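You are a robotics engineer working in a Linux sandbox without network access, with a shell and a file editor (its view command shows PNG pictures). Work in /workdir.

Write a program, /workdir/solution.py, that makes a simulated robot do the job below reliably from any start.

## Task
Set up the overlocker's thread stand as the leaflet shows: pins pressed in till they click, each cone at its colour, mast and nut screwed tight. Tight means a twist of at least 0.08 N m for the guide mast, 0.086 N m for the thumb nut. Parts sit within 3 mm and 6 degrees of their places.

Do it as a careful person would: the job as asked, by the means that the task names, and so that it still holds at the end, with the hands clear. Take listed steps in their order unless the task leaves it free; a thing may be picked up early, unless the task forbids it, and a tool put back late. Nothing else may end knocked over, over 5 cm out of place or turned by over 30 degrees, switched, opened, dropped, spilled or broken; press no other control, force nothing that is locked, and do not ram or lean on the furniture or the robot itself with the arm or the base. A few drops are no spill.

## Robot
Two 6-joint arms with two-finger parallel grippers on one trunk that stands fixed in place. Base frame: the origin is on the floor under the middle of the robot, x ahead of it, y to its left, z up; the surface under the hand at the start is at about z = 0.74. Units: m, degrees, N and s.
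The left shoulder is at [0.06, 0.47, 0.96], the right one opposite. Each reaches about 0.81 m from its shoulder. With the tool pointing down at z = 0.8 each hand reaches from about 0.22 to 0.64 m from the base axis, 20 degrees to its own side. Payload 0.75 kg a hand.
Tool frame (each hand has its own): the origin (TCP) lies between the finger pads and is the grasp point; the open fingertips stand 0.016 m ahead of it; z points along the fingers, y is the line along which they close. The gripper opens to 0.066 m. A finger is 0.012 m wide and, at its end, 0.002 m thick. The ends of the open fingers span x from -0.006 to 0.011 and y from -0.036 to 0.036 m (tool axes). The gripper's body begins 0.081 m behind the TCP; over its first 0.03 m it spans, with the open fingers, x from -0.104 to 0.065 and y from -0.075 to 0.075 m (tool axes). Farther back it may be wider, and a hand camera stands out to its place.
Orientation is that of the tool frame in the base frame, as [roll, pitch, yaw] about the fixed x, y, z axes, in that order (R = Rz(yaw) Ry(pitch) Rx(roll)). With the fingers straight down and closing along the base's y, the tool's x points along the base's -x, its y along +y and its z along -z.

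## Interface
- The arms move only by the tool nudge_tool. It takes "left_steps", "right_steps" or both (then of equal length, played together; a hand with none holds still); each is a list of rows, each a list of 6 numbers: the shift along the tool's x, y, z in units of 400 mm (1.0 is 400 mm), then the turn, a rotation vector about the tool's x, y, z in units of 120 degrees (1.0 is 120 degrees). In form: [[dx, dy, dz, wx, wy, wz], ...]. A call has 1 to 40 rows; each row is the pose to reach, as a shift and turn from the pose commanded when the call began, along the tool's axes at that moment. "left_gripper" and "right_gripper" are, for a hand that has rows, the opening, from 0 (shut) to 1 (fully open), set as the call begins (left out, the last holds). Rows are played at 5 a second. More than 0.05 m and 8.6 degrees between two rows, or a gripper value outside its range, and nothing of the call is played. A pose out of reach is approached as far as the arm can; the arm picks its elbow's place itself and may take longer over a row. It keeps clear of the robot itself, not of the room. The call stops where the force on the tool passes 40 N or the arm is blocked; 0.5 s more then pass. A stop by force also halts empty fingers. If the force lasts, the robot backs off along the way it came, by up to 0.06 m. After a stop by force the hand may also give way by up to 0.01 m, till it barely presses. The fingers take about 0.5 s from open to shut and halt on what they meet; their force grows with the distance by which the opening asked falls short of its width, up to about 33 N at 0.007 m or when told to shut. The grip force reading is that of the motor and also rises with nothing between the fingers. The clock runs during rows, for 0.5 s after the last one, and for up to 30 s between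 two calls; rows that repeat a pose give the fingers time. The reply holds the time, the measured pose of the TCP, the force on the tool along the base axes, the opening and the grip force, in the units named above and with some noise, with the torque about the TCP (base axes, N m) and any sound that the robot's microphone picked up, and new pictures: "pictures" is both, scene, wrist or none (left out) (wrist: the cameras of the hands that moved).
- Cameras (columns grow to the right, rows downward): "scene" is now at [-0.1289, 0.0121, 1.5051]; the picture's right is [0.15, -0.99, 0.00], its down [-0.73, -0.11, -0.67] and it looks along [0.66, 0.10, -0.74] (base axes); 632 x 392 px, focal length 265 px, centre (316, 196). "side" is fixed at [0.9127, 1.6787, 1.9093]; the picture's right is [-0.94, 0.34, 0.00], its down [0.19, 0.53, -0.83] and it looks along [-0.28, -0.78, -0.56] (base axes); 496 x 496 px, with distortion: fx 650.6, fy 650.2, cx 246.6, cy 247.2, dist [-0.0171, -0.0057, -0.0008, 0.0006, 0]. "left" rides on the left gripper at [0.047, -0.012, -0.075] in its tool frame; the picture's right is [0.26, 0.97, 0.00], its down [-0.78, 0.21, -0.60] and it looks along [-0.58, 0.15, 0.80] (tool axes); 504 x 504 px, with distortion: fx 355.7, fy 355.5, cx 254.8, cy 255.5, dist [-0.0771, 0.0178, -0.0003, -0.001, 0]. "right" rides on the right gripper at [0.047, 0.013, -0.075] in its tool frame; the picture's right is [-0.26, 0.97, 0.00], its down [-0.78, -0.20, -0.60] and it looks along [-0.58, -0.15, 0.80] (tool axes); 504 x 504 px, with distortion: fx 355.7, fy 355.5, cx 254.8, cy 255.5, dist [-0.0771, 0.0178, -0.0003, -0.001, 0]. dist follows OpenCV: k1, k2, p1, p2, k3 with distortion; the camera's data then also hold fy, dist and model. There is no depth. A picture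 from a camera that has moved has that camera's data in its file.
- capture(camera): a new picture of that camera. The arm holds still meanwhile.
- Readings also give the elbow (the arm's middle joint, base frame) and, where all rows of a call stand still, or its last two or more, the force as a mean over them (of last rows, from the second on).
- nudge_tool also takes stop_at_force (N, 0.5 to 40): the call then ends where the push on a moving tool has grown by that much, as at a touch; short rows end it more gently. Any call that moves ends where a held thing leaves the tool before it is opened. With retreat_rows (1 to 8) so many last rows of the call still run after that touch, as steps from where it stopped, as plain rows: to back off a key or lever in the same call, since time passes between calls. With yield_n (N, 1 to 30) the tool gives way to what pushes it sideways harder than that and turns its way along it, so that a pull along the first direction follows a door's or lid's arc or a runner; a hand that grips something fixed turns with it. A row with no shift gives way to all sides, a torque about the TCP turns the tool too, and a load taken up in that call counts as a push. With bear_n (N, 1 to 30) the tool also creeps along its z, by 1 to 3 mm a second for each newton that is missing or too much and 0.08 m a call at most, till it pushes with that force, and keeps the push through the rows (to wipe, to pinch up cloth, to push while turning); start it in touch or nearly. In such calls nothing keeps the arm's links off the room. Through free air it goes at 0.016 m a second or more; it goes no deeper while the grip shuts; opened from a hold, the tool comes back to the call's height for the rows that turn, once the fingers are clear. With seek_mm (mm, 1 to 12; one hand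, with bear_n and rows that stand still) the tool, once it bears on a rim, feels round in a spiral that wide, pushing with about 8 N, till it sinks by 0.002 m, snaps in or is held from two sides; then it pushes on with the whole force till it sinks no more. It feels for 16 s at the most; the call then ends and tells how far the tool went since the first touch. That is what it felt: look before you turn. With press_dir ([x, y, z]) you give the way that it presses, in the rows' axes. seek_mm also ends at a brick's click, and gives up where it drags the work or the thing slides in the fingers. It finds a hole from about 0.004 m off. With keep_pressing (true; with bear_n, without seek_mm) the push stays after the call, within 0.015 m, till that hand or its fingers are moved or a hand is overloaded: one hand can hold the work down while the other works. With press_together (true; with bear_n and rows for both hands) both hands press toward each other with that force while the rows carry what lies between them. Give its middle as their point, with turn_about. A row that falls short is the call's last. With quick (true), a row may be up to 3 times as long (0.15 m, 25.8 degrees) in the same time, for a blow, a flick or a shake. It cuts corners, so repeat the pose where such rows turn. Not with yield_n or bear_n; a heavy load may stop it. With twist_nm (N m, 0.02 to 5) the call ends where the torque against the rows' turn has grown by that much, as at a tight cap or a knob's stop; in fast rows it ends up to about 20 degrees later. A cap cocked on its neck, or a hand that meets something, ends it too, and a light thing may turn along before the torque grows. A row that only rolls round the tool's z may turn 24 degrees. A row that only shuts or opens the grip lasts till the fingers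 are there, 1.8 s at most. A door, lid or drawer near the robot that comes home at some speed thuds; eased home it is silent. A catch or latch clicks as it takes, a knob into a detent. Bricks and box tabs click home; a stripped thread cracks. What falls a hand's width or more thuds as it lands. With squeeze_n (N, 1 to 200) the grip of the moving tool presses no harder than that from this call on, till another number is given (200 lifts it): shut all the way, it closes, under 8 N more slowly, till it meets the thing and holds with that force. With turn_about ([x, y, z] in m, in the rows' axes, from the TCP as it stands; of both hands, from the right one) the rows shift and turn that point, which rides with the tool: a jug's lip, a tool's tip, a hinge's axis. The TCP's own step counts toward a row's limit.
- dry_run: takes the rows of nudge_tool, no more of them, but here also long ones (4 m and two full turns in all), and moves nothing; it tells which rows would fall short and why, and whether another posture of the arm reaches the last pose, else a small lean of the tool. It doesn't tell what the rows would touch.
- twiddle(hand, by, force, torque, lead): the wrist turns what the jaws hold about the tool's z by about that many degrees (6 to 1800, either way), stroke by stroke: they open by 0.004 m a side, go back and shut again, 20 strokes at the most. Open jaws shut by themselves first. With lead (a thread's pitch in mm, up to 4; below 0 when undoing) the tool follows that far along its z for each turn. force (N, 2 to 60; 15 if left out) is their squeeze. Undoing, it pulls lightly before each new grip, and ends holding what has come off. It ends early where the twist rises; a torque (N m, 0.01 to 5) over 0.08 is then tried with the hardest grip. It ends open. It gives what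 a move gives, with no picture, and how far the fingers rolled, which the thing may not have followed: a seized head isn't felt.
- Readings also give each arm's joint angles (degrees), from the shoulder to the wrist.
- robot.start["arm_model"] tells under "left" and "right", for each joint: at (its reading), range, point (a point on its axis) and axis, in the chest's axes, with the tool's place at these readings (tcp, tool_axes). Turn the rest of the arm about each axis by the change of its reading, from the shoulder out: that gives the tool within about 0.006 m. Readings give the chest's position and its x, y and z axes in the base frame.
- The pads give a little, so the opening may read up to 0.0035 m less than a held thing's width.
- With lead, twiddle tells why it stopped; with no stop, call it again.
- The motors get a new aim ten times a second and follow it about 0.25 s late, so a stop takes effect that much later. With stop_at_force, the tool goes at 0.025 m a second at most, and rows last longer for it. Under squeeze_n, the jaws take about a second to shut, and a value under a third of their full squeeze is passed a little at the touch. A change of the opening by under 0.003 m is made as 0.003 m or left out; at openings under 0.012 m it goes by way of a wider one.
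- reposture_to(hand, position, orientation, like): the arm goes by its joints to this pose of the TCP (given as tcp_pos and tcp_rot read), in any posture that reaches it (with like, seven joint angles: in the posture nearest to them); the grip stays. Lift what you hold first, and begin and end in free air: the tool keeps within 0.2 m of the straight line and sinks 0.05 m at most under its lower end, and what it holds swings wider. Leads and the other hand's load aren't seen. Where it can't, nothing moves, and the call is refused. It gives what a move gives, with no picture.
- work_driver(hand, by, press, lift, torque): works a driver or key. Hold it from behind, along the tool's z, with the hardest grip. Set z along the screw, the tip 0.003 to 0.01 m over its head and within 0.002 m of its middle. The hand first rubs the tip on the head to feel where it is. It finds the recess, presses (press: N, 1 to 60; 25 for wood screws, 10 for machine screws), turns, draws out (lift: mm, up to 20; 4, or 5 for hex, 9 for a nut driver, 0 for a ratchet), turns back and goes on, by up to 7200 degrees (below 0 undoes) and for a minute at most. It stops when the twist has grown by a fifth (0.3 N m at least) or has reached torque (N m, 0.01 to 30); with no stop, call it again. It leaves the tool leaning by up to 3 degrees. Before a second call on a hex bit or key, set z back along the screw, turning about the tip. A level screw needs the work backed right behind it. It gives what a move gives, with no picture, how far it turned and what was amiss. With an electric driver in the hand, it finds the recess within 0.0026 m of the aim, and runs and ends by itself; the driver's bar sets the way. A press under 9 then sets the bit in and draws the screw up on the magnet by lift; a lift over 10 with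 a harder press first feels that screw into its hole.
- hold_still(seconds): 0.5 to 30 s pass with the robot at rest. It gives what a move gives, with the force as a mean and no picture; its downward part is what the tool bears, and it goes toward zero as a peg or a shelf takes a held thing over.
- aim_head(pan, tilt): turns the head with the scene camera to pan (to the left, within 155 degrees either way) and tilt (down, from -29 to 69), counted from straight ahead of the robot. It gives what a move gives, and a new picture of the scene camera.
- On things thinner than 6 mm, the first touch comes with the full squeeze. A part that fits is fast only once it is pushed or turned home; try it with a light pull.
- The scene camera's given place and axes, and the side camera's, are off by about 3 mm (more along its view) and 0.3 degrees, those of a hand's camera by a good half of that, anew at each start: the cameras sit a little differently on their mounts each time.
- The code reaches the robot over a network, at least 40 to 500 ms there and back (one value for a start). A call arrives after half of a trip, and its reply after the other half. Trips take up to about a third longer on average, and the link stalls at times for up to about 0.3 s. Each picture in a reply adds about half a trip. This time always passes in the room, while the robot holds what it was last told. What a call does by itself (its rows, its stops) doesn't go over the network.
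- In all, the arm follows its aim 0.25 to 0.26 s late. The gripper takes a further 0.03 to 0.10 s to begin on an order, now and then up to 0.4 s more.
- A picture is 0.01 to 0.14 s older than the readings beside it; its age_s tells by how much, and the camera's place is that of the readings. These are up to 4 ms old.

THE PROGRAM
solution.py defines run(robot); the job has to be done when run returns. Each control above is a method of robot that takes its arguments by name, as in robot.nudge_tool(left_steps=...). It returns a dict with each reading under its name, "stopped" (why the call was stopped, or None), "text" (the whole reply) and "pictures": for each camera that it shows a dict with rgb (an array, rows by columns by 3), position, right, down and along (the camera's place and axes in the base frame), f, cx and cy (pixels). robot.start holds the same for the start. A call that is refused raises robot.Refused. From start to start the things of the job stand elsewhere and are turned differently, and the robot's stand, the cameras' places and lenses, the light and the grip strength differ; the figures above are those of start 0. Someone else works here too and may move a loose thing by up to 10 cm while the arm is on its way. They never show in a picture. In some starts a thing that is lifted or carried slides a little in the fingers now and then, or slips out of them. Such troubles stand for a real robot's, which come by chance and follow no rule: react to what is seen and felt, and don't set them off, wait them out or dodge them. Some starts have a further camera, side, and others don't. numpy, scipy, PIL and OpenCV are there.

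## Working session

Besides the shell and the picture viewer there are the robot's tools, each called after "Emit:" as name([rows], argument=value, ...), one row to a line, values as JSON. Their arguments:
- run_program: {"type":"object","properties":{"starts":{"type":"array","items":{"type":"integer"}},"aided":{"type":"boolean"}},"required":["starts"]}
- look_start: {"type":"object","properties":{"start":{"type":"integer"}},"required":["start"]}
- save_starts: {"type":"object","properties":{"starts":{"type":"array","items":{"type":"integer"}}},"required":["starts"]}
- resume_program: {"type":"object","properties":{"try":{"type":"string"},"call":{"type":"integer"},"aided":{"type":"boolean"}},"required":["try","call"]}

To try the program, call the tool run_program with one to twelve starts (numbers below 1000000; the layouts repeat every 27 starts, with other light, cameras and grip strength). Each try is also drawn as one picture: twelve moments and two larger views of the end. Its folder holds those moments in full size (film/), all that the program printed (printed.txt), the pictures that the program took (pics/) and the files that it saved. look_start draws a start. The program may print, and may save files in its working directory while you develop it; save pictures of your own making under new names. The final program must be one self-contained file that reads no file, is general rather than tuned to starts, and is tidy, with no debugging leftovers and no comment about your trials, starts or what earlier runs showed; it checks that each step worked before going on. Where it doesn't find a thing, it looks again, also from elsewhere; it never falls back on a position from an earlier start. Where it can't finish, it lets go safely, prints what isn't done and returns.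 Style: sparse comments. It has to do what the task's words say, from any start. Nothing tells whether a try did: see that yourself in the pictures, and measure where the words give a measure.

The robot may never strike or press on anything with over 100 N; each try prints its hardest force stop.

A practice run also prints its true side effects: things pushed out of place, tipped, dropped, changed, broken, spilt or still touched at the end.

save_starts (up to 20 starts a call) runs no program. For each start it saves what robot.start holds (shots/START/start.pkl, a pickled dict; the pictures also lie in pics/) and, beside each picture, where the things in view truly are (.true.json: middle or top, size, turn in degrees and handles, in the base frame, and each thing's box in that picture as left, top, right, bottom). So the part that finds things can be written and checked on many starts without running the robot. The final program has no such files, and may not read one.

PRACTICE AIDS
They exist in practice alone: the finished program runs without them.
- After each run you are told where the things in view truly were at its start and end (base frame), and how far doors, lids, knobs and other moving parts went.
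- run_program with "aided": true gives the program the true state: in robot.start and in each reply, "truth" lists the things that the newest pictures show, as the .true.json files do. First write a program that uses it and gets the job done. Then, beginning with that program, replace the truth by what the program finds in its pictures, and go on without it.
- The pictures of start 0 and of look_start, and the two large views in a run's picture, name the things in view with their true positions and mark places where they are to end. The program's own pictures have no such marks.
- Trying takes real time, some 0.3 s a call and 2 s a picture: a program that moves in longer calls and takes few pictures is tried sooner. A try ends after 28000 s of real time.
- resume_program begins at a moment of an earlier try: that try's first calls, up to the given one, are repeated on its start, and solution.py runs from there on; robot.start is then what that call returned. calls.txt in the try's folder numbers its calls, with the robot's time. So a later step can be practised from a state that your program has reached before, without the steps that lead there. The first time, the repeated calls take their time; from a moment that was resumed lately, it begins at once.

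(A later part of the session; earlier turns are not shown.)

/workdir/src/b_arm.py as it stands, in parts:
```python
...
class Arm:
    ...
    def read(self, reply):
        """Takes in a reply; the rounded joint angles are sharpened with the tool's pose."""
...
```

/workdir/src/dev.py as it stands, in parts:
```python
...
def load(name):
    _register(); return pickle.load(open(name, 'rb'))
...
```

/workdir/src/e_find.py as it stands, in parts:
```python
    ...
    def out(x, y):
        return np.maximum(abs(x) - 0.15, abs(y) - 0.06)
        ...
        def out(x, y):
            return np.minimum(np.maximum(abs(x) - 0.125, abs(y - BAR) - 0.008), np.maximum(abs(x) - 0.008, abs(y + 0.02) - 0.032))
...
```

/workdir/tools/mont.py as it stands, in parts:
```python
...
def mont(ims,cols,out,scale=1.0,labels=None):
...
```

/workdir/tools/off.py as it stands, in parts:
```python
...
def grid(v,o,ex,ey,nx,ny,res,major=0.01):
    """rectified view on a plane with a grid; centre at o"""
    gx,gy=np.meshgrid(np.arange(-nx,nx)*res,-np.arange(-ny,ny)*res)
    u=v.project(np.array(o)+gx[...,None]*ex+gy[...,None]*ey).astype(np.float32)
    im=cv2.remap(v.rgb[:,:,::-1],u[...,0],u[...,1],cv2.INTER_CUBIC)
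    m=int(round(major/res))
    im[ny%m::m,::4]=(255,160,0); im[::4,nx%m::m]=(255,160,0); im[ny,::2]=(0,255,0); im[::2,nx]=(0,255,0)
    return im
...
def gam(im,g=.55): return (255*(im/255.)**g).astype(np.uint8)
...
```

View /workdir/v/a.png

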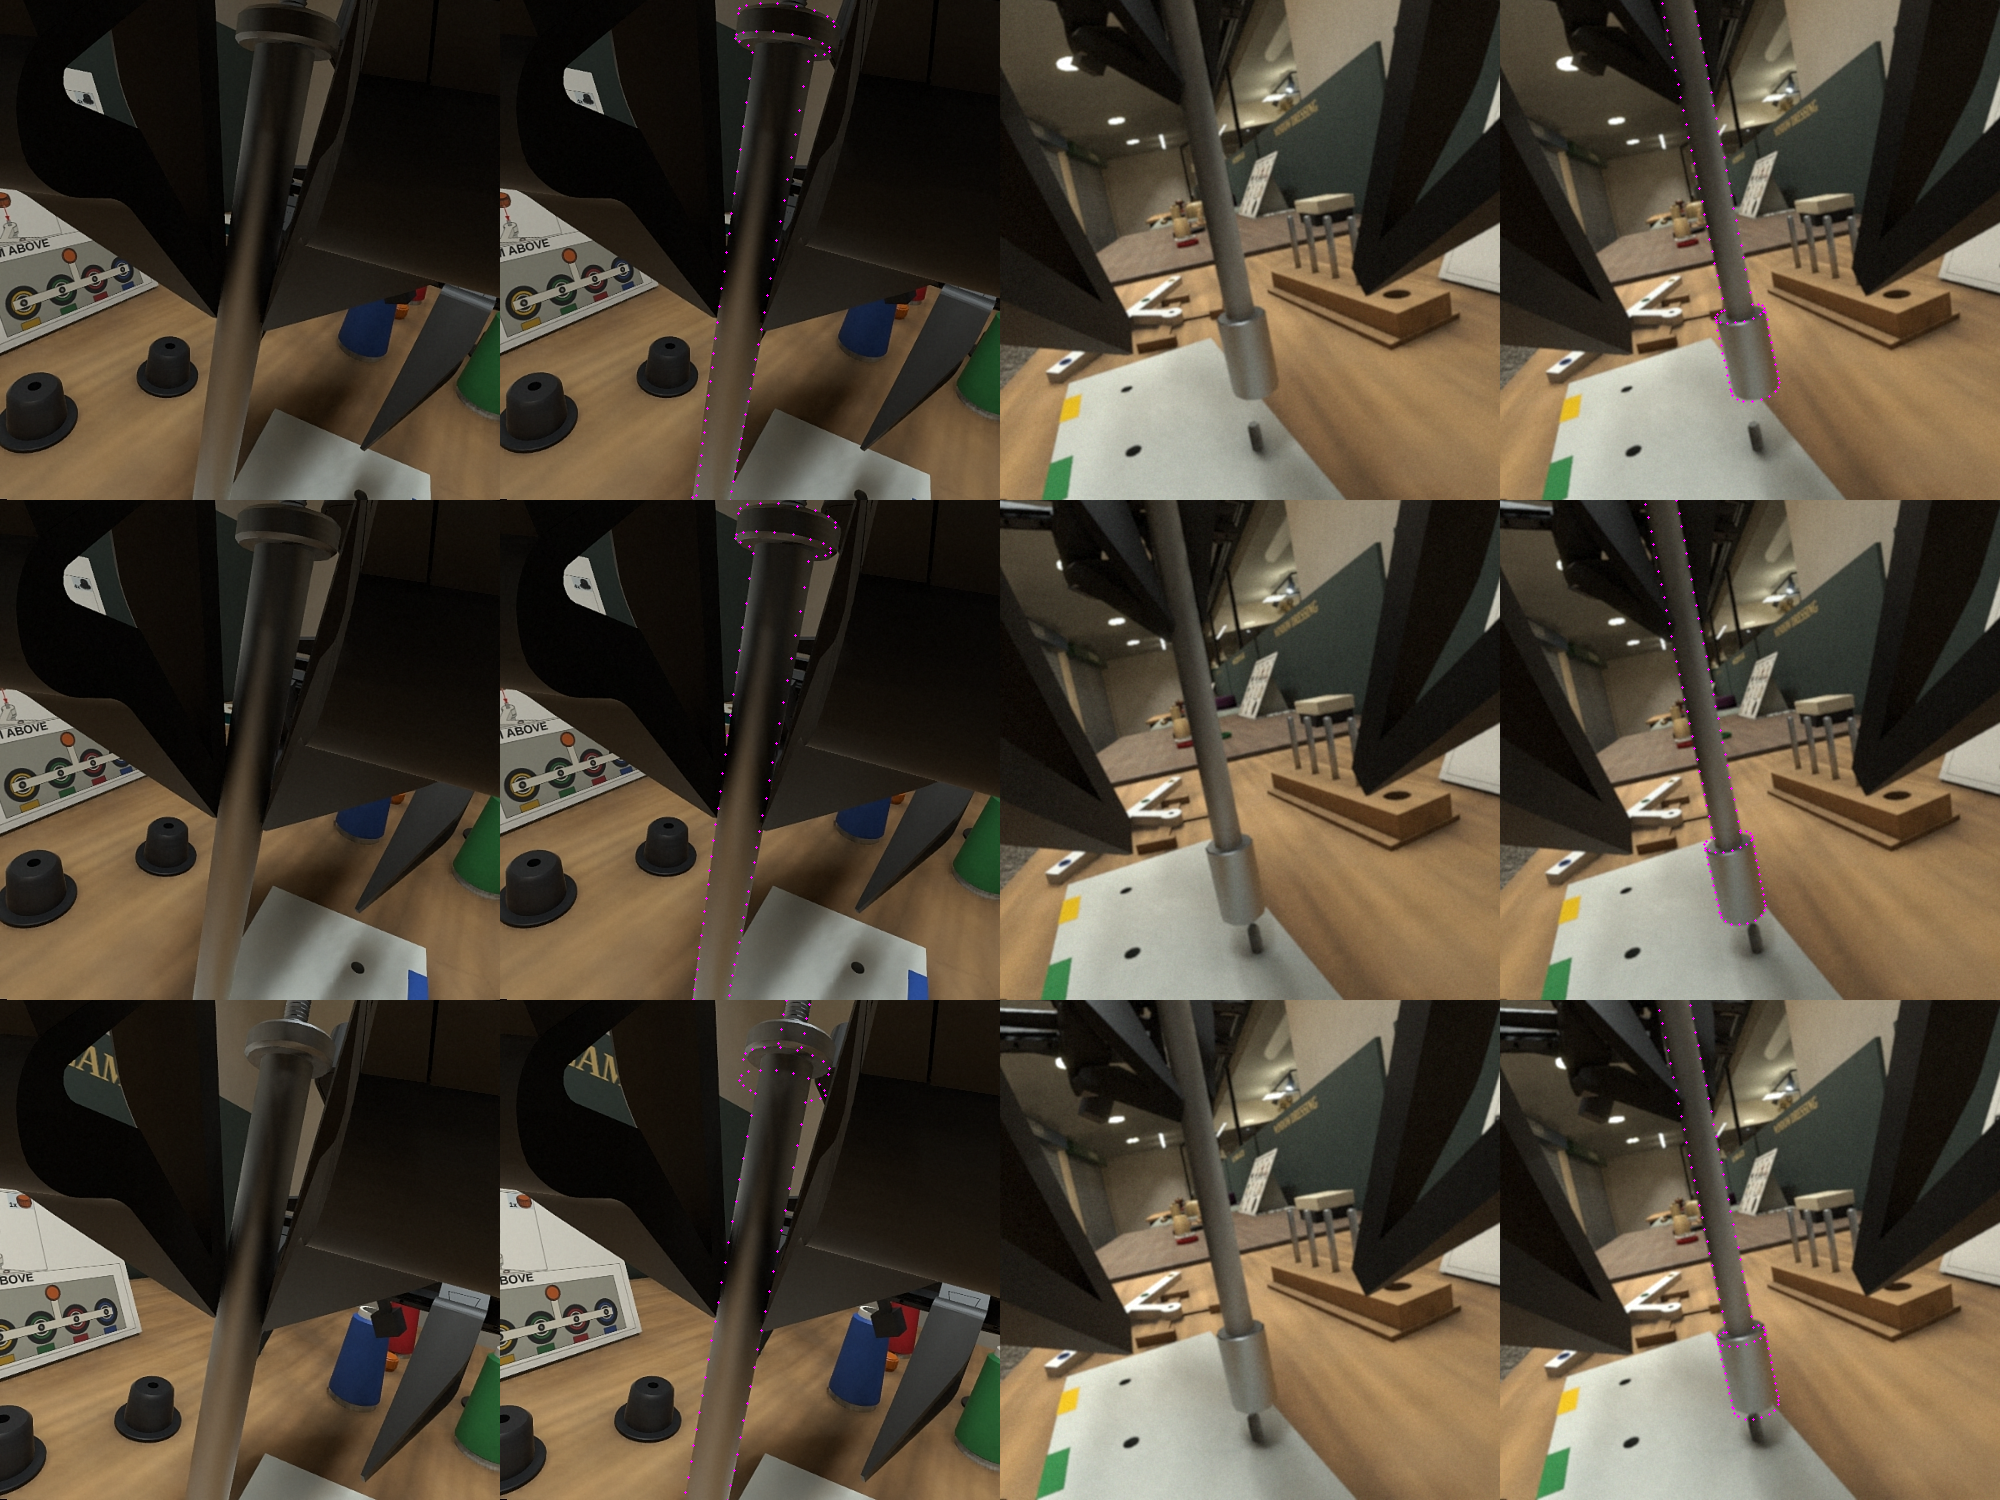

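```bash
cd /workdir && grep -n -e TROUBLE -e HEARD -e "^shift" -e "^drag" -e "^aside" -e "  base " runs/042_start1/out.txt | grep -v "heard: snap\|torque grew" | cut -c1-260 | head -50; sed -n '270,278p' runs/042_start1/calls.txt | cut -c1-200
```

```text
7:shift 79.2 15.9 ['holder', 'holder', 'nut'] 46.8
8:aside holder 1.9 left [0.27 0.12 0.74]
27:aside holder 4.6 left [0.44 0.11 0.74]
45:aside nut 2.8 right [ 0.57 -0.61  0.74]
62:drag 4.0 right [-0.12  0.02 -0.  ] 5
63:  base 1 0.02 [-0.76 -0.39 -0.01  0.   -0.01  1.34]
64:TROUBLE bring the base into reach : the base is not where it was @ shift_base/drag 98
65:  base found 1005 0.99 [ 46.45 -39.95   0.11]
68:shift 154.0 33.6 [] 251.8
69:drag 4.3 right [-0.19  0.04 -0.  ] 5
70:  base 40 0.95 [ 0.13  0.64  0.11  0.06 -0.02  1.37]
97:  base found 840 0.92 [ 2.04 -7.73 11.89]
98:shift 45.0 11.2 ['holder'] 362.1
99:aside holder 0.3 left [0.55 0.36 0.74]
118:drag 4.0 left [ 0.03  0.14 -0.  ] 30
119:  base 44 1.0 [-0.41 -0.8  -0.26 -0.26  0.12  1.74]
143:  base found 727 0.78 [ 6.75 -9.25 11.77]
144:shift 16.3 6.5 [] 509.6
145:drag 1.8 left [ 0.01  0.03 -0.  ] 5
146:  base 39 1.0 [-0.26 -0.19 -0.22 -0.03  0.05  2.82]
158:  base found 787 0.92 [ 0.81 -2.24  2.39]
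159:shift 8.8 6.4 [] 576.8
160:drag 0.6 left [-0.    0.01 -0.  ] 1
161:  base 40 1.0 [-0.57 -0.16 -0.16 -0.04  0.04  1.48]
170:    HEARD 276 stopped in row 21 (right hand): the arm was blocked; the commanded pose is now the measured one
171:TROUBLE bring the base into reach : the arm was stopped on its way @ shift_base/find_base/look_from 276
172:  base found 878 0.99 [-0.76 -0.52  0.14]
175:shift 8.0 5.7 [] 686.7
176:drag 0.6 left [-0.    0.01 -0.  ] 1
177:  base 40 0.98 [ 0.01 -0.03 -0.06 -0.03  0.03 -0.43]
184:  base found 824 0.93 [-0.22  0.15 -0.  ]
185:shift 7.1 5.0 [] 745.1
186:drag 0.6 left [-0.    0.01 -0.  ] 1
187:  base 40 0.98 [-0.11 -0.48 -0.06 -0.03  0.02  1.17]
193:  base found 857 1.0 [ 0.11 -0.19  0.19]
194:shift 6.6 [] [] 799.8
826:    HEARD 944 stopped in row 2 (left hand): the force on the tool passed its limit at 48 N (the readings are from after the stop); the commanded pose is now the measured one
827:TROUBLE put guide 1 of 1 in its place : the hand was stopped @ mount/fetch/pick/close_in/creep/shift 944
828:  base found 422 0.97 [ 0.7  -0.16  0.24]
843:    HEARD 986 stopped in row 2 (left hand): the force on the tool passed its limit at 46 N (the readings are from after the stop); the commanded pose is now the measured one
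844:TROUBLE put guide 1 of 1 in its place : the hand was stopped @ mount/fetch/pick/close_in/creep/shift 986
845:  base found 386 0.94 [-0.13  0.33 -0.02]
925:TROUBLE put nut 1 of 1 in its place : the base is not where it was @ mount/look_both 1086
926:  base found 419 0.98 [-0.28 -0.68 -0.21]
270 613.5 s nudge_tool
271 618.4 s nudge_tool
272 620.0 s nudge_tool
273 627.7 s nudge_tool
274 628.1 s capture
275 628.6 s capture
276 633.7 s nudge_tool
277 641.0 s nudge_tool
278 644.8 s nudge_tool
```

```bash
cd /workdir && grep -v -e kept -e "^     T:" -e haul runs/042_start1/out.txt | awk '/STEP put guide 1/,/STEP put nut/' | cut -c1-220 | head -90; ls runs/042_start1 | grep -v "^k[0-9]\|^ck_" 
```

```text
STEP put guide 1 of 1 in its place
fetch guide 0 [4.6] 1883.6
pick guide left tilt 10 (204, np.float64(0.98), array([-0.06,  0.08,  0.7 ]), 'T:-1.4,0.6,z0.1,tilt0/0.3 yaw131')
      creep [ 0.2   3.81 -9.39] -9.9
      creep [ 0.45  2.61 -6.93] -7.9
      creep [ 0.33  2.63 -6.82] -5.3
      creep [-0.2   2.37 -6.61] -5.2
      creep [-0.56  2.53 -6.45] -4.9
      creep [-1.05  2.26 -6.34] -4.8
      creep [-1.39  2.23 -6.21] -4.6
      creep [-1.63  2.32 -6.18] -4.5
      creep [-1.89  2.55 -6.13] -4.5
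    HEARD 944 stopped in row 2 (left hand): the force on the tool passed its limit at 48 N (the readings are from after the stop); the commanded pose is now the measured one
TROUBLE put guide 1 of 1 in its place : the hand was stopped @ mount/fetch/pick/close_in/creep/shift 944
  base found 422 0.97 [ 0.7  -0.16  0.24]
stock [('guide', [264.0, 309.0]), ('nut', [569.0, -607.0])]
STEP put guide 1 of 1 in its place
fetch guide 0 [4.4] 1974.6
pick guide left tilt 10 (214, np.float64(1.0), array([-0.16, -0.02,  0.47]), 'T:-1.7,0.1,z-0.1,tilt0/0.2 yaw131')
      creep [-0.91  2.37 -9.69] -9.9
      creep [-0.42  2.06 -8.23] -7.9
      creep [-0.36  1.83 -6.67] -6.5
      creep [-0.68  1.81 -6.64] -4.9
      creep [-0.74  1.85 -6.5 ] -4.8
      creep [-0.84  1.9  -6.53] -4.7
      creep [-1.17  1.76 -6.31] -4.7
      creep [-1.84  1.85 -6.11] -4.5
      creep [-2.08  2.   -6.01] -4.3
    HEARD 986 stopped in row 2 (left hand): the force on the tool passed its limit at 46 N (the readings are from after the stop); the commanded pose is now the measured one
TROUBLE put guide 1 of 1 in its place : the hand was stopped @ mount/fetch/pick/close_in/creep/shift 986
  base found 386 0.94 [-0.13  0.33 -0.02]
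stock [('guide', [264.0, 309.0]), ('nut', [569.0, -607.0])]
STEP put guide 1 of 1 in its place
fetch guide 0 [4.8] 2068.8
pick guide left tilt 10 (214, np.float64(1.0), array([-0.14, -0.02,  0.64]), 'T:-1.8,0.5,z-0.0,tilt0/0.3 yaw131')
      creep [-0.06  0.81 -8.45] -8.5
      creep [ 0.84  0.05 -6.11] -6.5
      creep [ 1.25 -0.25 -4.35] -4.0
      creep [ 1.37  0.03 -1.92] -2.3
      creep [ 1.18 -0.43 -0.23] -0.3
  gripped 0.0149 33.1 [ 0.46 -0.19 -0.43]
    anchor left 51 0.81 [-0.82 -0.8  -0.43]
    anchor right 28 0.53 [0.54 0.27 0.33]
  held 123 0.79 [ 0.21  1.73 -0.99] [ 0.64 -0.06 -0.08] T:-0.1,-0.5,z0.7,tilt0/0.6 yaw0
    anchor left 37 0.71 [-0.67 -0.53 -0.37]
    anchor right 40 0.75 [0.53 0.1  0.15]
  held 113 0.79 [ 0.65 -1.41  0.67] [-0.67 -0.42 -0.16] T:0.5,1.3,z-0.2,tilt0/0.5 yaw0
      creep [  1.21   1.76 -10.13] -10.1
      creep [ 0.76  1.15 -5.79] -8.1
      creep [ 0.51  1.22 -3.93] -3.8
      creep [-0.8  -0.36 -0.05] -1.9
      creep [-0.93  0.05  2.15] 0.1
      creep [-0.97  0.23  3.5 ] 2.1
  try 0 [ 0.97 -0.23 -3.5 ] [ 2.1 -3.6  3.4]
      creep [ 0.02  0.5  -8.19] -8.2
      creep [ 0.06  0.23 -6.24] -6.2
      creep [ 0.05  0.06 -4.77] -4.2
      creep [ 0.05 -0.16 -4.26] -2.8
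      creep [-0.1   0.15 -3.61] -2.3
      creep [ 0.06  0.18 -1.1 ] -1.6
      creep [ 0.08  0.21 -0.81] -0.2
      creep [ 0.05  0.32 -0.26] 0.9
  down [-0.05 -0.32  1.26] [  7.4 -11.5   3.4]
    anchor left 68 1.0 [-0.89 -0.46 -0.21]
    anchor right 0 0.0 [0. 0. 0.]
  sits guide 167 0.92 [0.68 0.17 0.53] [-0.65 -0.6  -0.99] T:0.2,0.4,z-0.3,tilt7/6.3 yaw-1
  left guide T:0.6,0.9,z0.2,tilt7/6.3 yaw-1
CHECKPOINT guide1 1049 2147.5
STEP put nut 1 of 1 in its place
calls.txt
film
film.png
out.txt
pics
printed.txt
solution.py
```

```bash
cd /workdir && grep -A1 "^pick guide" runs/042_start1/out.txt | grep kept; cat > /tmp/g1.py <<'E'
import sys,re; sys.path.insert(0,'/workdir/tools')
from off import *
ims=[]
for r in ('042_start1','042_start4','042_start5'):
    L=open(f'/workdir/runs/{r}/out.txt').read().split('\n')
    i=[i for i,l in enumerate(L) if l.startswith('pick guide')][0]
    tag,part,views,fit=load(f'/workdir/runs/{r}/k%03d.pkl'%int(L[i+1].split()[1]))
    for v in views:
        ims.append(gam(v.rgb[::-1,::-1,::-1],.8))
        P=fit.pose
        ims.append(gam(grid(v,P([0,-0.03,0.0]),P.R[:,0],P.R[:,1],252,252,0.0003),.8))
mont(ims,4,'/workdir/v/a.png',1)
E
python /tmp/g1.py
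```

```text
    kept 70
    kept 71
    kept 72
```

View /workdir/v/a.png

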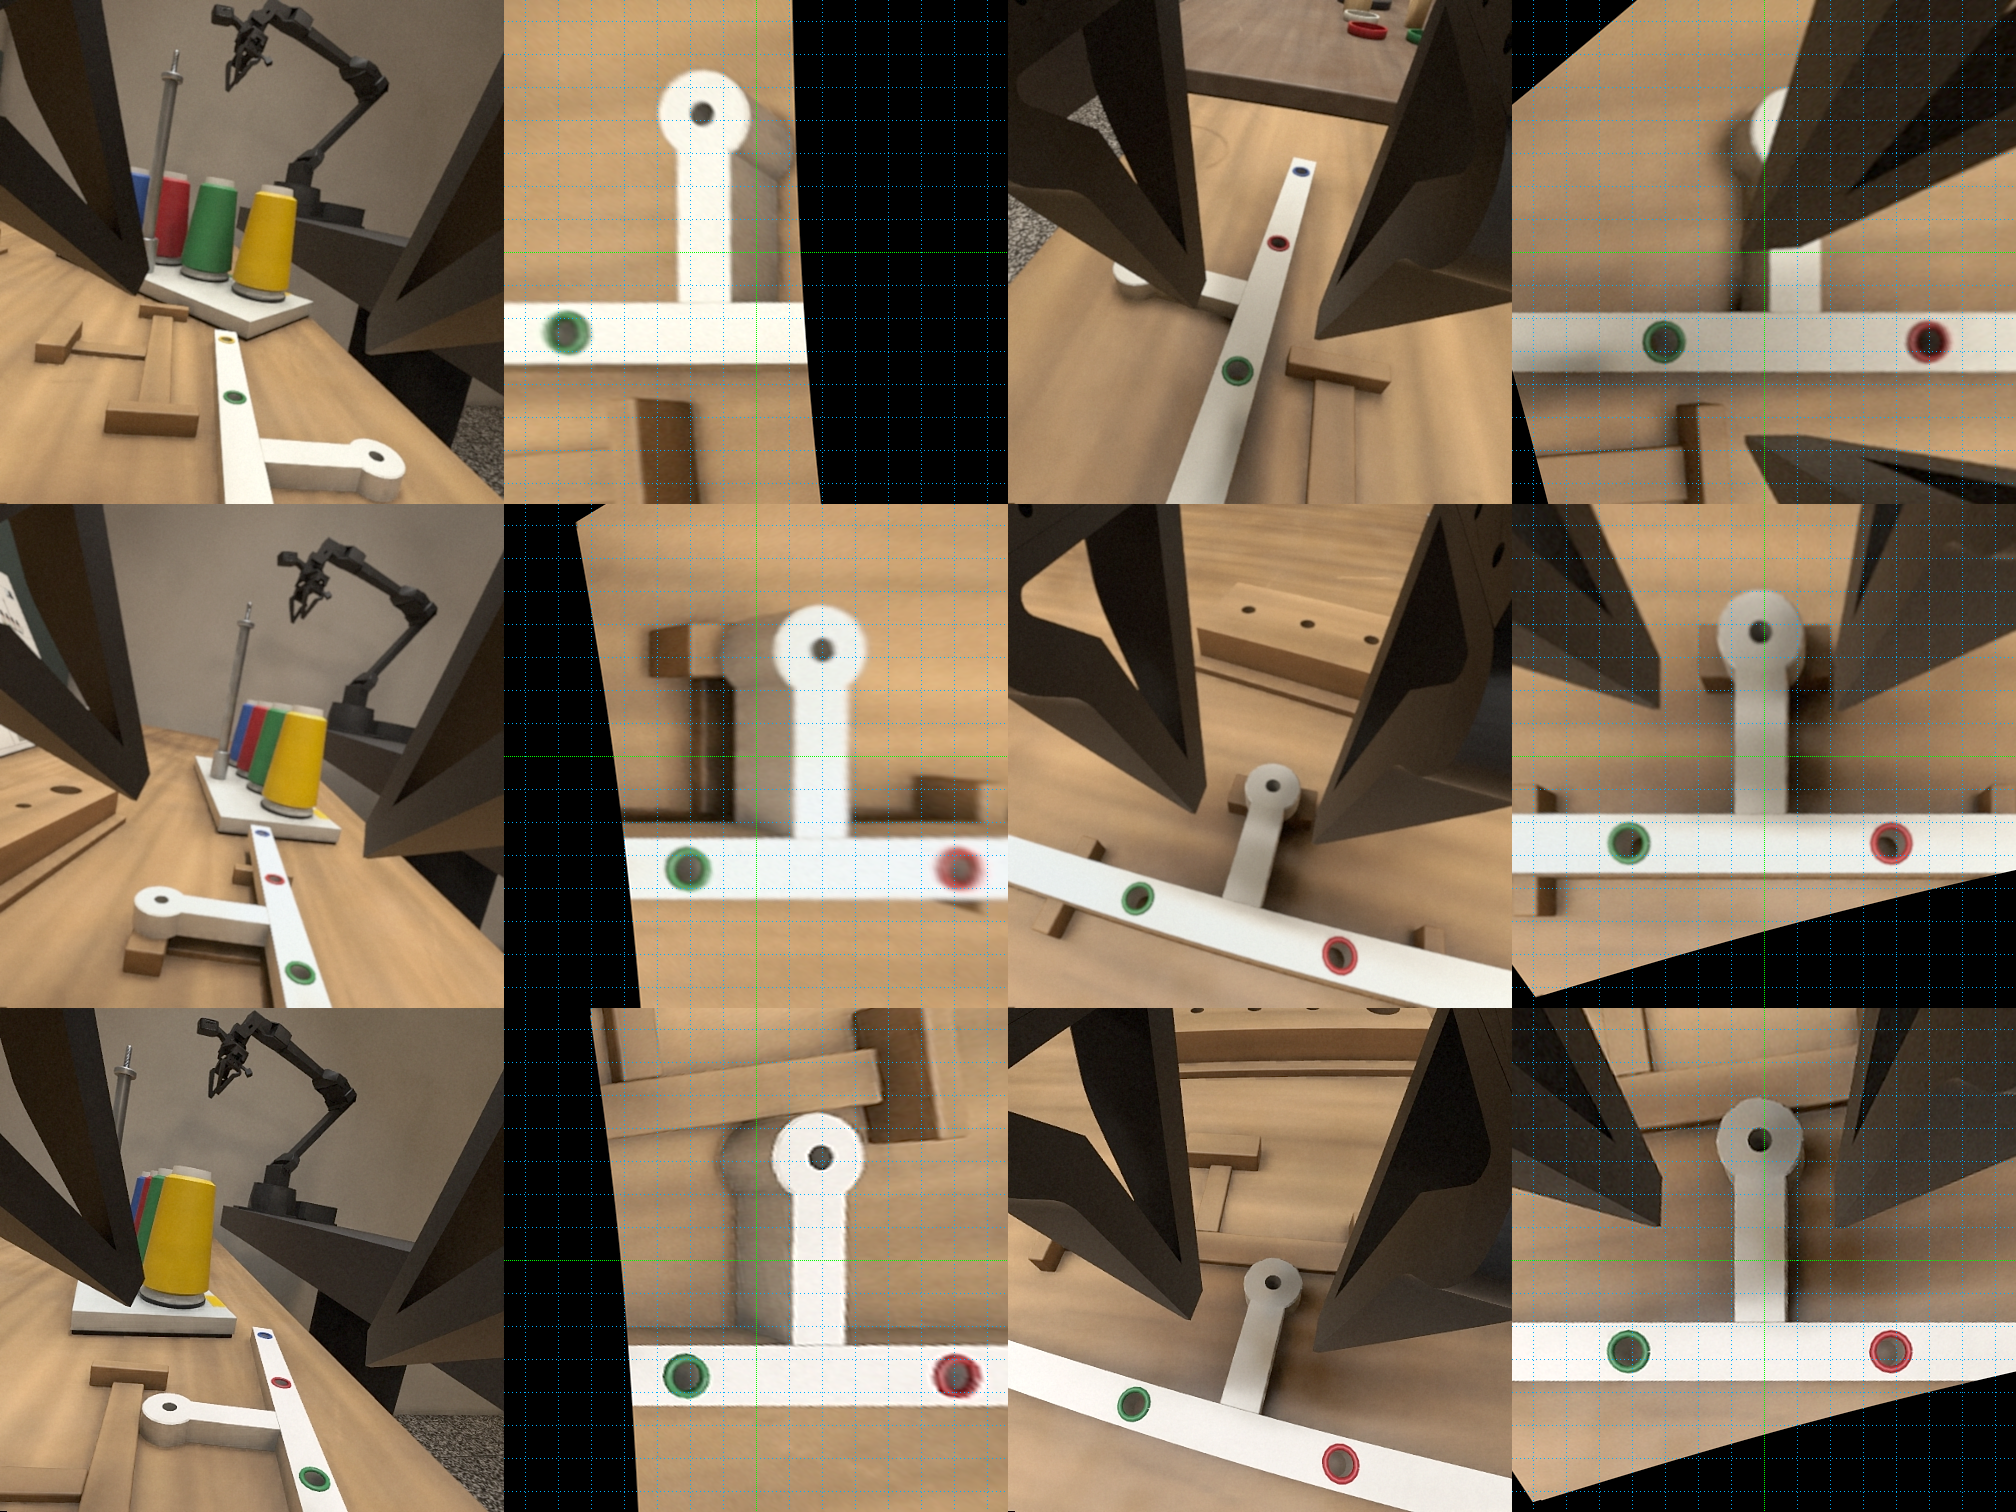

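```bash
cd /workdir && grep -v -e kept -e "^     T:" -e haul -e creep runs/042_start5/out.txt | awk '/STEP put guide 1/,0' | cut -c1-200 | head -70; sed -n '160,175p' runs/042_start1/out.txt | cut -c1-200
```

```text
STEP put guide 1 of 1 in its place
fetch guide 0 [1.5] 1362.4
pick guide left tilt 5 (226, np.float64(0.97), array([0.7 , 0.64, 0.48]), 'T:1.3,-0.2,z-0.9,tilt0/0.1 yaw-19')
  gripped 0.013 32.5 [-0.07 -0.48 -0.05]
    HEARD 738 stopped in row 4 (left hand): the held thing left the tool; the commanded pose is now the measured one
TROUBLE put guide 1 of 1 in its place : the guide has slipped out of the fingers @ mount/thread/bring/move/follow/play/<genexpr>/send 739
  base found 587 1.0 [ 0.09 -0.12 -0.04]
stock [('guide', [363.0, 387.0]), ('nut', [284.0, -100.0])]
STEP put guide 1 of 1 in its place
fetch guide 0 [0.3] 1442.9
pick guide left tilt 5 (234, np.float64(1.0), array([0.85, 0.71, 0.21]), 'T:1.8,-1.3,z-1.0,tilt4/4.6 yaw-18')
  gripped 0.013 32.2 [ 0.88 -0.76  0.04]
    anchor left 6 0.12 [-0.17  0.29 -0.01]
    anchor right 49 0.78 [-0.42  0.35  0.52]
  held 94 0.47 [-0.09  0.07 -0.69] [-0.11  0.04 -0.07] T:1.7,-0.8,z-0.4,tilt0/0.5 yaw0
    anchor left 6 0.11 [0.11 0.65 0.13]
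    anchor right 49 0.79 [-0.64  0.32  0.41]
  held 110 0.57 [ 0.1  -0.    0.28] [ 0.04 -0.4  -0.02] T:1.4,-0.5,z-1.0,tilt0/0.7 yaw0
  try 0 [ 0.5  -0.22 -3.7 ] [-0.2 -0.8  8.1]
  down [ 0.84 -0.55  1.53] [ 3.9 -6.4 11.7]
    HEARD 808 heard: thud
    anchor left 106 1.0 [0.03 0.35 0.16]
    anchor right 0 0.0 [0. 0. 0.]
  sits guide 29 0.13 [-0.21 -0.12  9.86] [ 0.99 -2.83 -0.23] T:9.1,-4.7,z-173.2,tilt90/9.3 yaw-1
  NOT SITTING
  left guide T:8.8,-4.8,z-164.8,tilt90/6.3 yaw-1
CHECKPOINT guide1 811 1527.5
STEP put nut 1 of 1 in its place
fetch nut 0 [1.1] 1527.5
pick nut left tilt 25 (54, np.float64(0.79), array([0.03, 0.4 , 0.48]), 'T:-0.5,-0.3,z0.2,tilt0/0.0')
  gripped 0.0288 32.1 [ 1.44 -1.11  0.64]
    anchor left 5 0.18 [-0.27 -0.04 -0.17]
    anchor right 8 0.28 [-0.75 -0.19 -0.34]
  held 53 0.63 [0.27 0.09 0.09] [1.22 3.01 0.02] T:1.7,-0.8,z-0.4,tilt1/3.7
    anchor left 3 0.12 [-0.36  0.17 -0.33]
    anchor right 7 0.24 [-0.68 -0.25 -0.43]
TROUBLE put nut 1 of 1 in its place : the base is not where it was @ mount/thread/look_both 829
  held 29 0.66 [-0.19 -0.31  0.21] [-3.21  1.8  -0.06] T:0.0,-2.0,z-1.4,tilt4/4.4
  base found 567 0.99 [0.09 0.11 0.04]
stock [('nut', [489.0, 124.0])]
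STEP put nut 1 of 1 in its place
fetch nut 0 [1.2] 1637.9
pick nut left tilt 35 (43, np.float64(0.65), array([-0.62, -1.36,  0.58]), 'T:0.2,-0.4,z-0.8,tilt0/0.0')
  gripped 0.0286 32.1 [-1.22 -0.08 -0.5 ]
    anchor left 4 0.14 [-0.25  0.1  -0.22]
    anchor right 9 0.31 [-0.64 -0.26 -0.42]
  held 55 0.7 [ 0.6  -0.03  0.1 ] [-0.31 -0.71 -0.  ] T:1.2,-0.9,z-1.0,tilt0/1.1
    anchor left 8 0.28 [-0.5   0.09 -0.52]
    anchor right 8 0.28 [-0.8   0.26  0.28]
  held 53 0.69 [-0.21 -0.01  0.08] [-0.16  0.12  0.  ] T:1.0,-0.4,z-1.1,tilt1/0.3
  try 0 [ 0.04  0.36 -3.91] [-1.7  0.2  3.1]
    anchor left 0 0.0 [0. 0. 0.]
    anchor right 0 0.0 [0. 0. 0.]
TROUBLE put nut 1 of 1 in its place : the base is not where it was @ mount/look_both 895
  base found 568 0.99 [-0.03  0.06 -0.04]
stock []
STEP set the guide straight
  askew 1 0.08 -111.2 [1.7  1.68 1.38] T:-23.1,-36.6,z-167.0,tilt90/0.1 yaw-1
  askew 16 0.13 161.6 [1.25 0.73 1.37] T:-45.5,-6.4,z-164.9,tilt90/6.1 yaw-1
TROUBLE set the guide straight : the guide is not to be seen @ square/sight_guide 927
  base found 562 0.99 [ 0.04 -0.1  -0.03]
stock []
STEP set the guide straight
  askew 14 0.11 -2.7 [0.97 1.11 0.68] T:9.0,-6.0,z-164.7,tilt90/6.5 yaw-1
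  askew 18 0.15 158.3 [1.27 0.65 1.35] T:-45.0,-4.9,z-166.1,tilt90/2.4 yaw-1
TROUBLE set the guide straight : the guide is not to be seen @ square/sight_guide 957
  base found 589 0.99 [-0.01 -0.08  0.05]
stock []
STEP set the guide straight
  askew 1 0.03 -97.4 [1.71 1.67 1.41] T:-16.5,-36.9,z-167.0,tilt90/0.0 yaw-1
drag 0.6 left [-0.    0.01 -0.  ] 1
  base 40 1.0 [-0.57 -0.16 -0.16 -0.04  0.04  1.48]
      creep [ 0.29  0.41 -9.47] -9.5
      creep [ 0.04  0.5  -7.71] -7.5
      creep [-1.08  1.24 -7.01] -5.7
      creep [-1.75  2.14 -6.6 ] -5.0
      creep [-0.75  0.84 -3.55] -4.6
      creep [-0.72  0.73 -2.16] -1.5
      creep [-0.07 -0.25 -0.44] 0.5
    haul 3 1 -2.6 [  3.9 -27.2  -0.8] 0.0053
    HEARD 276 stopped in row 21 (right hand): the arm was blocked; the commanded pose is now the measured one
TROUBLE bring the base into reach : the arm was stopped on its way @ shift_base/find_base/look_from 276
  base found 878 0.99 [-0.76 -0.52  0.14]
stock [('mast', [590.0, 4.0]), ('pin', [584.0, 171.0]), ('pin', [588.0, 91.0]), ('pin', [589.0, 52.0]), ('pin', [586.0, 132.0]), ('holder', [440.0, 112.0]), ('holder', [549.0, 364.0]), ('holder', [580
STEP bring the base into reach
shift 8.0 5.7 [] 686.7
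```

```bash
cd /workdir && grep -v -e kept -e haul -e creep -e anchor runs/042_start7/out.txt | awk '/STEP set the guide/,0' | grep -v "HEARD.*torque grew" | cut -c1-170 | head -150
```

```text
STEP set the guide straight
  askew 94 1.0 2.4 [0.26 0.58 0.19] T:1.2,0.8,z0.4,tilt7/6.6 yaw2
  stroke 150 [ 3.01 -1.88 22.96] 0.0292 0.03 149 [-0.77  0.26  0.11] 0
     T:0.9,0.3,z5.0,tilt0/0.0 [('uide', -63.0, 7), ('mast', -69.0, 0), (' nut', 95.0, 0)]
  stroke 150 [-0.1   1.03  0.7 ] 0.0285 0.07 150 [-0.52  0.31  2.45] 0
     T:0.9,0.3,z4.0,tilt0/0.0 [('uide', -62.0, 7), ('mast', -69.0, 0), (' nut', 147.0, 0)]
  stroke 46 [0.78 0.85 2.94] 0.0292 0.05 45 [-0.71 -0.34 -4.8 ] 0
     T:0.9,0.3,z4.0,tilt0/0.0 [('uide', -62.0, 7), ('mast', -69.0, 0), (' nut', 58.0, 0)]
  askew 93 0.96 3.1 [0.26 0.72 0.13] T:1.1,0.2,z0.2,tilt7/6.4 yaw3
  stroke 150 [ 1.06  0.88 22.5 ] 0.0285 0.02 149 [-0.44 -0.24 -0.51] 0
     T:0.9,0.3,z3.0,tilt0/0.0 [('uide', -62.0, 7), ('mast', -69.0, 0), (' nut', 115.0, 0)]
  stroke 150 [-0.4  -0.13  0.54] 0.0285 0.05 149 [-0.66  0.21  1.33] 0
     T:0.9,0.3,z3.0,tilt0/0.0 [('uide', -63.0, 6), ('mast', -69.0, 0), (' nut', 174.0, 0)]
  stroke 46 [-0.72 -0.49  3.22] 0.0294 0.02 46 [-1.05  0.02 -1.37] 0
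     T:0.9,0.3,z2.0,tilt0/0.0 [('uide', -64.0, 5), ('mast', -69.0, 0), (' nut', 83.0, 0)]
  askew 92 0.94 1.1 [0.25 0.72 0.12] T:1.4,0.3,z0.8,tilt5/5.4 yaw1
  stroke 150 [ 0.89  0.06 21.93] 0.0285 0.04 150 [-0.39 -0.11 -0.78] 0
     T:0.9,0.3,z1.0,tilt0/0.0 [('uide', -84.0, 3), ('mast', -69.0, 0), (' nut', 144.0, 0)]
  stroke 134 [-1.08  1.04 -0.76] 0.0292 0.06 134 [-0.99  0.13  0.71] 0
     T:0.9,0.3,z1.0,tilt0/0.0 [('uide', -85.0, 1), ('mast', -69.0, 0), (' nut', -126.0, 0)]
  askew 81 0.96 -20.0 [0.28 0.76 0.16] T:0.9,-0.3,z0.3,tilt1/0.7 yaw-20
swing 0.7 left [-0.09 -0.06  0.  ] 1
    lead [0.83 0.84 0.18] 1.1 [-4.2  9.1 -2.3] 0.0173
    lead [0.65 1.16 0.2 ] 1.1 [-4.4  6.6 -2.2] 0.0173
    lead [0.64 1.16 0.13] 1.1 [-2.4  3.5 -0.7] 0.0173
    lead [-0.17  0.65  0.14] 0.1 [-0.8  1.4 -0.2] 0.0173
  askew 85 0.9 0.2 [0.31 0.91 0.12] T:0.9,1.0,z1.2,tilt1/3.7 yaw0
  stroke 150 [ 1.35  1.58 23.59] 0.0285 -0.16 60 [-0.9   0.43 -0.4 ] 1
     T:0.9,0.3,z-0.0,tilt0/0.0 [('uide', -68.0, 0), ('mast', -72.0, 0), (' nut', 25.0, 0)]
  stroke 24 [-1.06 -0.1  -0.51] 0.0288 -0.1 -22 [-1.29  0.24 -0.68] 2
     T:0.9,0.3,z-0.0,tilt0/0.0 [('uide', -69.0, 0), ('mast', -72.0, 0), (' nut', 23.0, 0)]
  askew 98 0.96 -3.8 [0.8  0.61 0.4 ] T:0.2,0.7,z0.2,tilt0/0.7 yaw-4
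  stroke -75 [ 0.55  0.1  28.87] 0.0292 -0.04 -75 [-1.16  0.1  -0.86] 0
     T:0.9,0.3,z1.0,tilt0/0.0 [('uide', 82.0, 0), ('mast', 79.0, 0), (' nut', 174.0, 0)]
  askew 80 0.87 146.7 [0.7  0.56 0.89] T:0.3,0.2,z0.8,tilt0/0.8 yaw147
swing 1.1 right [-0.09 -0.06  0.  ] 20
    lead [ 0.09  0.01 -0.49] -0.0 [ -5.2 -11.7  -3.7] 0.0182
  askew 118 0.96 101.3 [0.36 0.42 0.2 ] T:0.2,-0.2,z0.0,tilt0/0.3 yaw101
swing 3.2 right [-0.09 -0.06  0.  ] 40
    lead [2.55 0.64 0.85] 1.0 [ -1.8 -18.2  -3.1] 0.0173
    lead [ 2.71 -1.98  0.77] -1.5 [ -2.4 -18.3  -3.8] 0.0173
    lead [ 1.02 -1.39  0.69] -1.2 [0.5 3.2 1.3] 0.0173
    lead [ 0.22 -0.84  1.18] -0.8 [0.4 9.5 3.6] 0.0173
    lead [ 0.04 -0.31  2.16] -0.3 [ 1.3 11.   3.5] 0.0173
  askew 94 0.99 55.3 [0.59 0.35 0.19] T:1.0,0.7,z0.0,tilt0/0.4 yaw55
swing 0.8 left [-0.09 -0.06  0.  ] 10
    lead [2.62 1.9  1.41] 3.2 [  5.  -10.7   1.5] 0.0182
    lead [1.94 1.46 1.28] 2.4 [ 2.  -8.1 -1.9] 0.0184
    lead [0.4  0.15 1.16] 0.4 [ 2.  -7.7 -3.3] 0.0184
  askew 91 0.96 10.3 [0.36 0.78 0.1 ] T:0.1,0.5,z0.4,tilt0/0.6 yaw10
swing 0.7 left [-0.09 -0.06  0.  ] 1
    lead [2.64 1.02 1.55] 2.8 [  5.3 -11.4   1.6] 0.0173
    lead [1.79 0.29 1.19] 1.7 [ 1.6 -7.8 -2.6] 0.0177
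    lead [ 0.88 -1.07  1.13] 0.3 [-2.1 -1.4 -4.8] 0.0177
  askew 86 0.89 1.2 [0.29 0.83 0.1 ] T:0.3,0.9,z0.6,tilt0/1.7 yaw1
CHECKPOINT set 1232 2275.1
STEP screw the nut tight
  stroke 150 [ 1.1  -0.2  20.46] 0.0288 -0.17 -114 [-2.01 -1.95 -1.28] 1
     T:0.9,0.3,z-0.0,tilt0/0.0 [('uide', -69.0, 0), ('mast', -72.0, 0), (' nut', 22.0, 0)]
  stroke 24 [-1.13 -1.43 -1.39] 0.0288 -0.14 -23 [-1.03  0.33 -1.74] 2
     T:0.9,0.3,z-0.0,tilt0/0.0 [('uide', -69.0, 0), ('mast', -72.0, 0), (' nut', 22.0, 0)]
CHECKPOINT nutT 1256 2313.5
STEP check the stand
  askew 98 0.96 -4.1 [0.8  0.62 0.4 ] T:0.3,0.6,z0.4,tilt0/1.0 yaw-4
CHECKPOINT check 1258 2316.2
STEP set the guide straight
  askew 95 0.95 -4.2 [0.81 0.62 0.41] T:0.3,0.5,z0.2,tilt0/1.0 yaw-4
  stroke -75 [ 0.3   0.26 25.38] 0.0292 -0.04 -75 [-0.51  0.41 -0.61] 0
     T:0.9,0.3,z1.0,tilt0/0.0 [('uide', 81.0, 0), ('mast', 78.0, 0), (' nut', 172.0, 0)]
  askew 81 0.88 146.2 [0.69 0.55 0.88] T:0.3,0.4,z0.8,tilt0/0.6 yaw146
swing 1.1 right [-0.09 -0.06  0.  ] 20
    lead [ 0.32 -1.17 -2.94] -1.1 [ -5.5 -10.5  -3. ] 0.0184
    lead [-0.28 -2.37 -3.1 ] -1.7 [2.  3.4 5.3] 0.0184
    lead [ 0.14 -1.79 -0.19] -1.5 [2.8 5.7 4.3] 0.0184
    lead [ 0.85 -0.89  2.74] -1.2 [2.6 6.5 4.8] 0.0184
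    lead [ 0.84 -0.84  2.89] -1.2 [-1.1  1.3  1. ] 0.0184
    lead [-0.27  0.61  3.2 ] 0.6 [-0.5 -1.7 -2.3] 0.0184
  askew 117 0.95 100.2 [0.36 0.41 0.2 ] T:0.7,0.2,z-0.0,tilt0/0.4 yaw100
swing 3.7 right [-0.09 -0.06  0.  ] 40
    lead [2.85 0.81 1.38] 1.3 [ -1.4 -17.1  -3.9] 0.0175
    lead [ 2.7  -0.93 -0.39] -0.4 [ -1.7 -17.7  -3.8] 0.0175
  askew 93 0.99 54.7 [0.58 0.36 0.19] T:0.2,0.7,z0.0,tilt0/0.3 yaw54
swing 0.8 left [-0.09 -0.06  0.  ] 10
    lead [1.87 1.8  1.31] 2.6 [  5.1 -10.6   0.2] 0.0173
    lead [1.46 0.9  1.12] 1.7 [  3.7 -10.   -0.7] 0.0173
    lead [ 0.46 -0.25  0.92] 0.2 [ 3.3 -8.  -3.2] 0.0175
  askew 91 0.94 9.5 [0.37 0.81 0.1 ] T:0.4,0.3,z0.6,tilt0/1.7 yaw9
swing 0.7 left [-0.09 -0.06  0.  ] 1
    lead [3.64 1.88 0.59] 4.1 [ 2.2 -7.2 -1.4] 0.0177
    lead [2.19 0.91 0.51] 2.4 [ 1.4 -7.7 -2.3] 0.0177
    lead [ 0.48 -1.12  0.28] -0.0 [-2.3 -1.4 -4.7] 0.0177
  askew 89 0.88 1.2 [0.28 0.77 0.1 ] T:0.4,1.0,z0.4,tilt0/0.7 yaw1
CHECKPOINT set 1356 2506.3
STEP screw the nut tight
  stroke 150 [ 1.3  -0.17 22.54] 0.029 -0.15 -141 [-0.51 -1.36 -1.29] 1
     T:0.9,0.3,z-0.0,tilt0/0.0 [('uide', -69.0, 0), ('mast', -72.0, 0), (' nut', 20.0, 0)]
  stroke 24 [-1.09 -0.19 -1.96] 0.0285 -0.13 -23 [-1.99  0.72 -2.  ] 2
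     T:0.9,0.3,z-0.0,tilt0/0.0 [('uide', -69.0, 0), ('mast', -72.0, 0), (' nut', 20.0, 0)]
CHECKPOINT nutT 1374 2537.8
STEP check the stand
  askew 97 0.95 -4.3 [0.81 0.62 0.39] T:0.3,0.5,z0.3,tilt0/0.8 yaw-4
CHECKPOINT check 1376 2540.5
STEP set the guide straight
  askew 97 0.95 -4.3 [0.8  0.61 0.4 ] T:0.2,0.4,z0.1,tilt0/0.8 yaw-4
  stroke -75 [-0.19 -0.18 27.24] 0.029 -0.02 -75 [-0.56  0.25 -0.18] 0
     T:0.9,0.3,z1.0,tilt0/0.0 [('uide', 80.0, 0), ('mast', 77.0, 0), (' nut', 169.0, 0)]
  askew 78 0.85 145.4 [0.7  0.58 0.89] T:0.5,-0.3,z0.9,tilt0/0.6 yaw145
swing 1.0 right [-0.09 -0.06  0.  ] 20
    lead [-1.23 -1.99 -3.64] -0.9 [ -4.8 -12.5  -3.4] 0.0186
    lead [-1.12 -2.38 -3.86] -1.3 [-1.4 -2.7  2.7] 0.0186
    lead [-0.16 -1.64  1.24] -1.3 [2.2 4.4 4.9] 0.0186
    lead [ 0.09 -0.95  2.32] -0.9 [3.2 6.  3. ] 0.0186
    lead [ 0.26 -0.8   2.64] -0.8 [2.7 6.7 2.9] 0.0186
    lead [ 0.5  -0.06  2.81] -0.4 [2.7 3.6 0.1] 0.0186
  askew 118 0.98 99.4 [0.37 0.36 0.18] T:1.2,0.5,z-0.1,tilt0/0.3 yaw99
swing 4.1 right [-0.06 -0.06  0.  ] 50
    lead [0.62 0.49 0.13] 0.6 [ -1.2 -17.7  -2. ] 0.0168
  askew 94 1.0 54.5 [0.58 0.37 0.2 ] T:0.2,0.7,z0.1,tilt0/0.1 yaw54
swing 0.8 left [-0.09 -0.06  0.  ] 10
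    lead [3.76 1.   2.65] 3.7 [  5.  -12.1   0.7] 0.0173
    lead [ 1.6  -1.29  1.26] 0.6 [-2.4  1.6 -5.3] 0.0173
  askew 91 0.95 9.4 [0.35 0.78 0.09] T:0.5,0.4,z0.4,tilt0/0.6 yaw9
swing 0.7 left [-0.09 -0.06  0.  ] 1
    lead [2.54 0.7  1.27] 2.6 [  4.4 -10.9   1.5] 0.0175
    lead [1.8  0.23 1.27] 1.7 [ 2.8 -8.8 -0.4] 0.0177
    lead [ 0.68 -1.13  1.17] 0.1 [-2.9 -1.3 -5.4] 0.0177
  askew 87 0.9 1.1 [0.3  0.83 0.1 ] T:0.3,0.9,z0.6,tilt0/1.7 yaw1
CHECKPOINT set 1471 2727.8
STEP screw the nut tight
  stroke 150 [ 1.09  0.45 24.03] 0.0288 -0.12 -141 [-0.5  -1.41 -0.49] 1
     T:0.9,0.3,z-0.0,tilt0/0.0 [('uide', -69.0, 0), ('mast', -72.0, 0), (' nut', 20.0, 0)]
  stroke 24 [-0.76 -0.7  -0.83] 0.0285 -0.15 -23 [-0.75 -0.01 -0.92] 2
     T:0.9,0.3,z-0.0,tilt0/0.0 [('uide', -69.0, 0), ('mast', -72.0, 0), (' nut', 20.0, 0)]
CHECKPOINT nutT 1492 2761.6
STEP check the stand
  askew 96 0.93 -4.5 [0.8  0.61 0.4 ] T:0.3,0.5,z0.2,tilt0/0.7 yaw-4
CHECKPOINT check 1494 2764.2
STEP set the guide straight
  askew 96 0.94 -4.4 [0.8  0.61 0.4 ] T:0.3,0.5,z0.2,tilt0/0.7 yaw-4
  stroke -75 [-0.18 -0.73 25.34] 0.0292 -0.05 -74 [-0.63  0.56 -0.15] 0
     T:0.9,-0.7,z1.0,tilt0/0.0 [('uide', 80.0, 0), ('mast', 77.0, 0), (' nut', 169.0, 0)]
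  askew 80 0.87 145.2 [0.71 0.57 0.89] T:0.5,-1.2,z0.6,tilt0/1.0 yaw145
swing 1.0 right [-0.09 -0.06  0.  ] 20
    lead [-1.75 -3.19 -2.59] -1.6 [-1.9 -7.9 -1.7] 0.0168
    lead [-1.21 -2.91 -1.31] -1.7 [2.8 3.6 1. ] 0.0168
    lead [ 0.28 -0.65  2.47] -0.7 [3.8 6.7 3.2] 0.0168
    lead [ 0.25 -0.48  2.8 ] -0.6 [2.9 4.9 0.8] 0.0168
  askew 114 0.94 98.7 [0.38 0.43 0.21] T:0.5,-0.4,z0.1,tilt0/0.4 yaw99
swing 4.4 right [-0.06 -0.06  0.  ] 50
    lead [ 0.82 -0.1  -0.06] 0.1 [ -1.7 -18.4  -2.4] 0.0177
```

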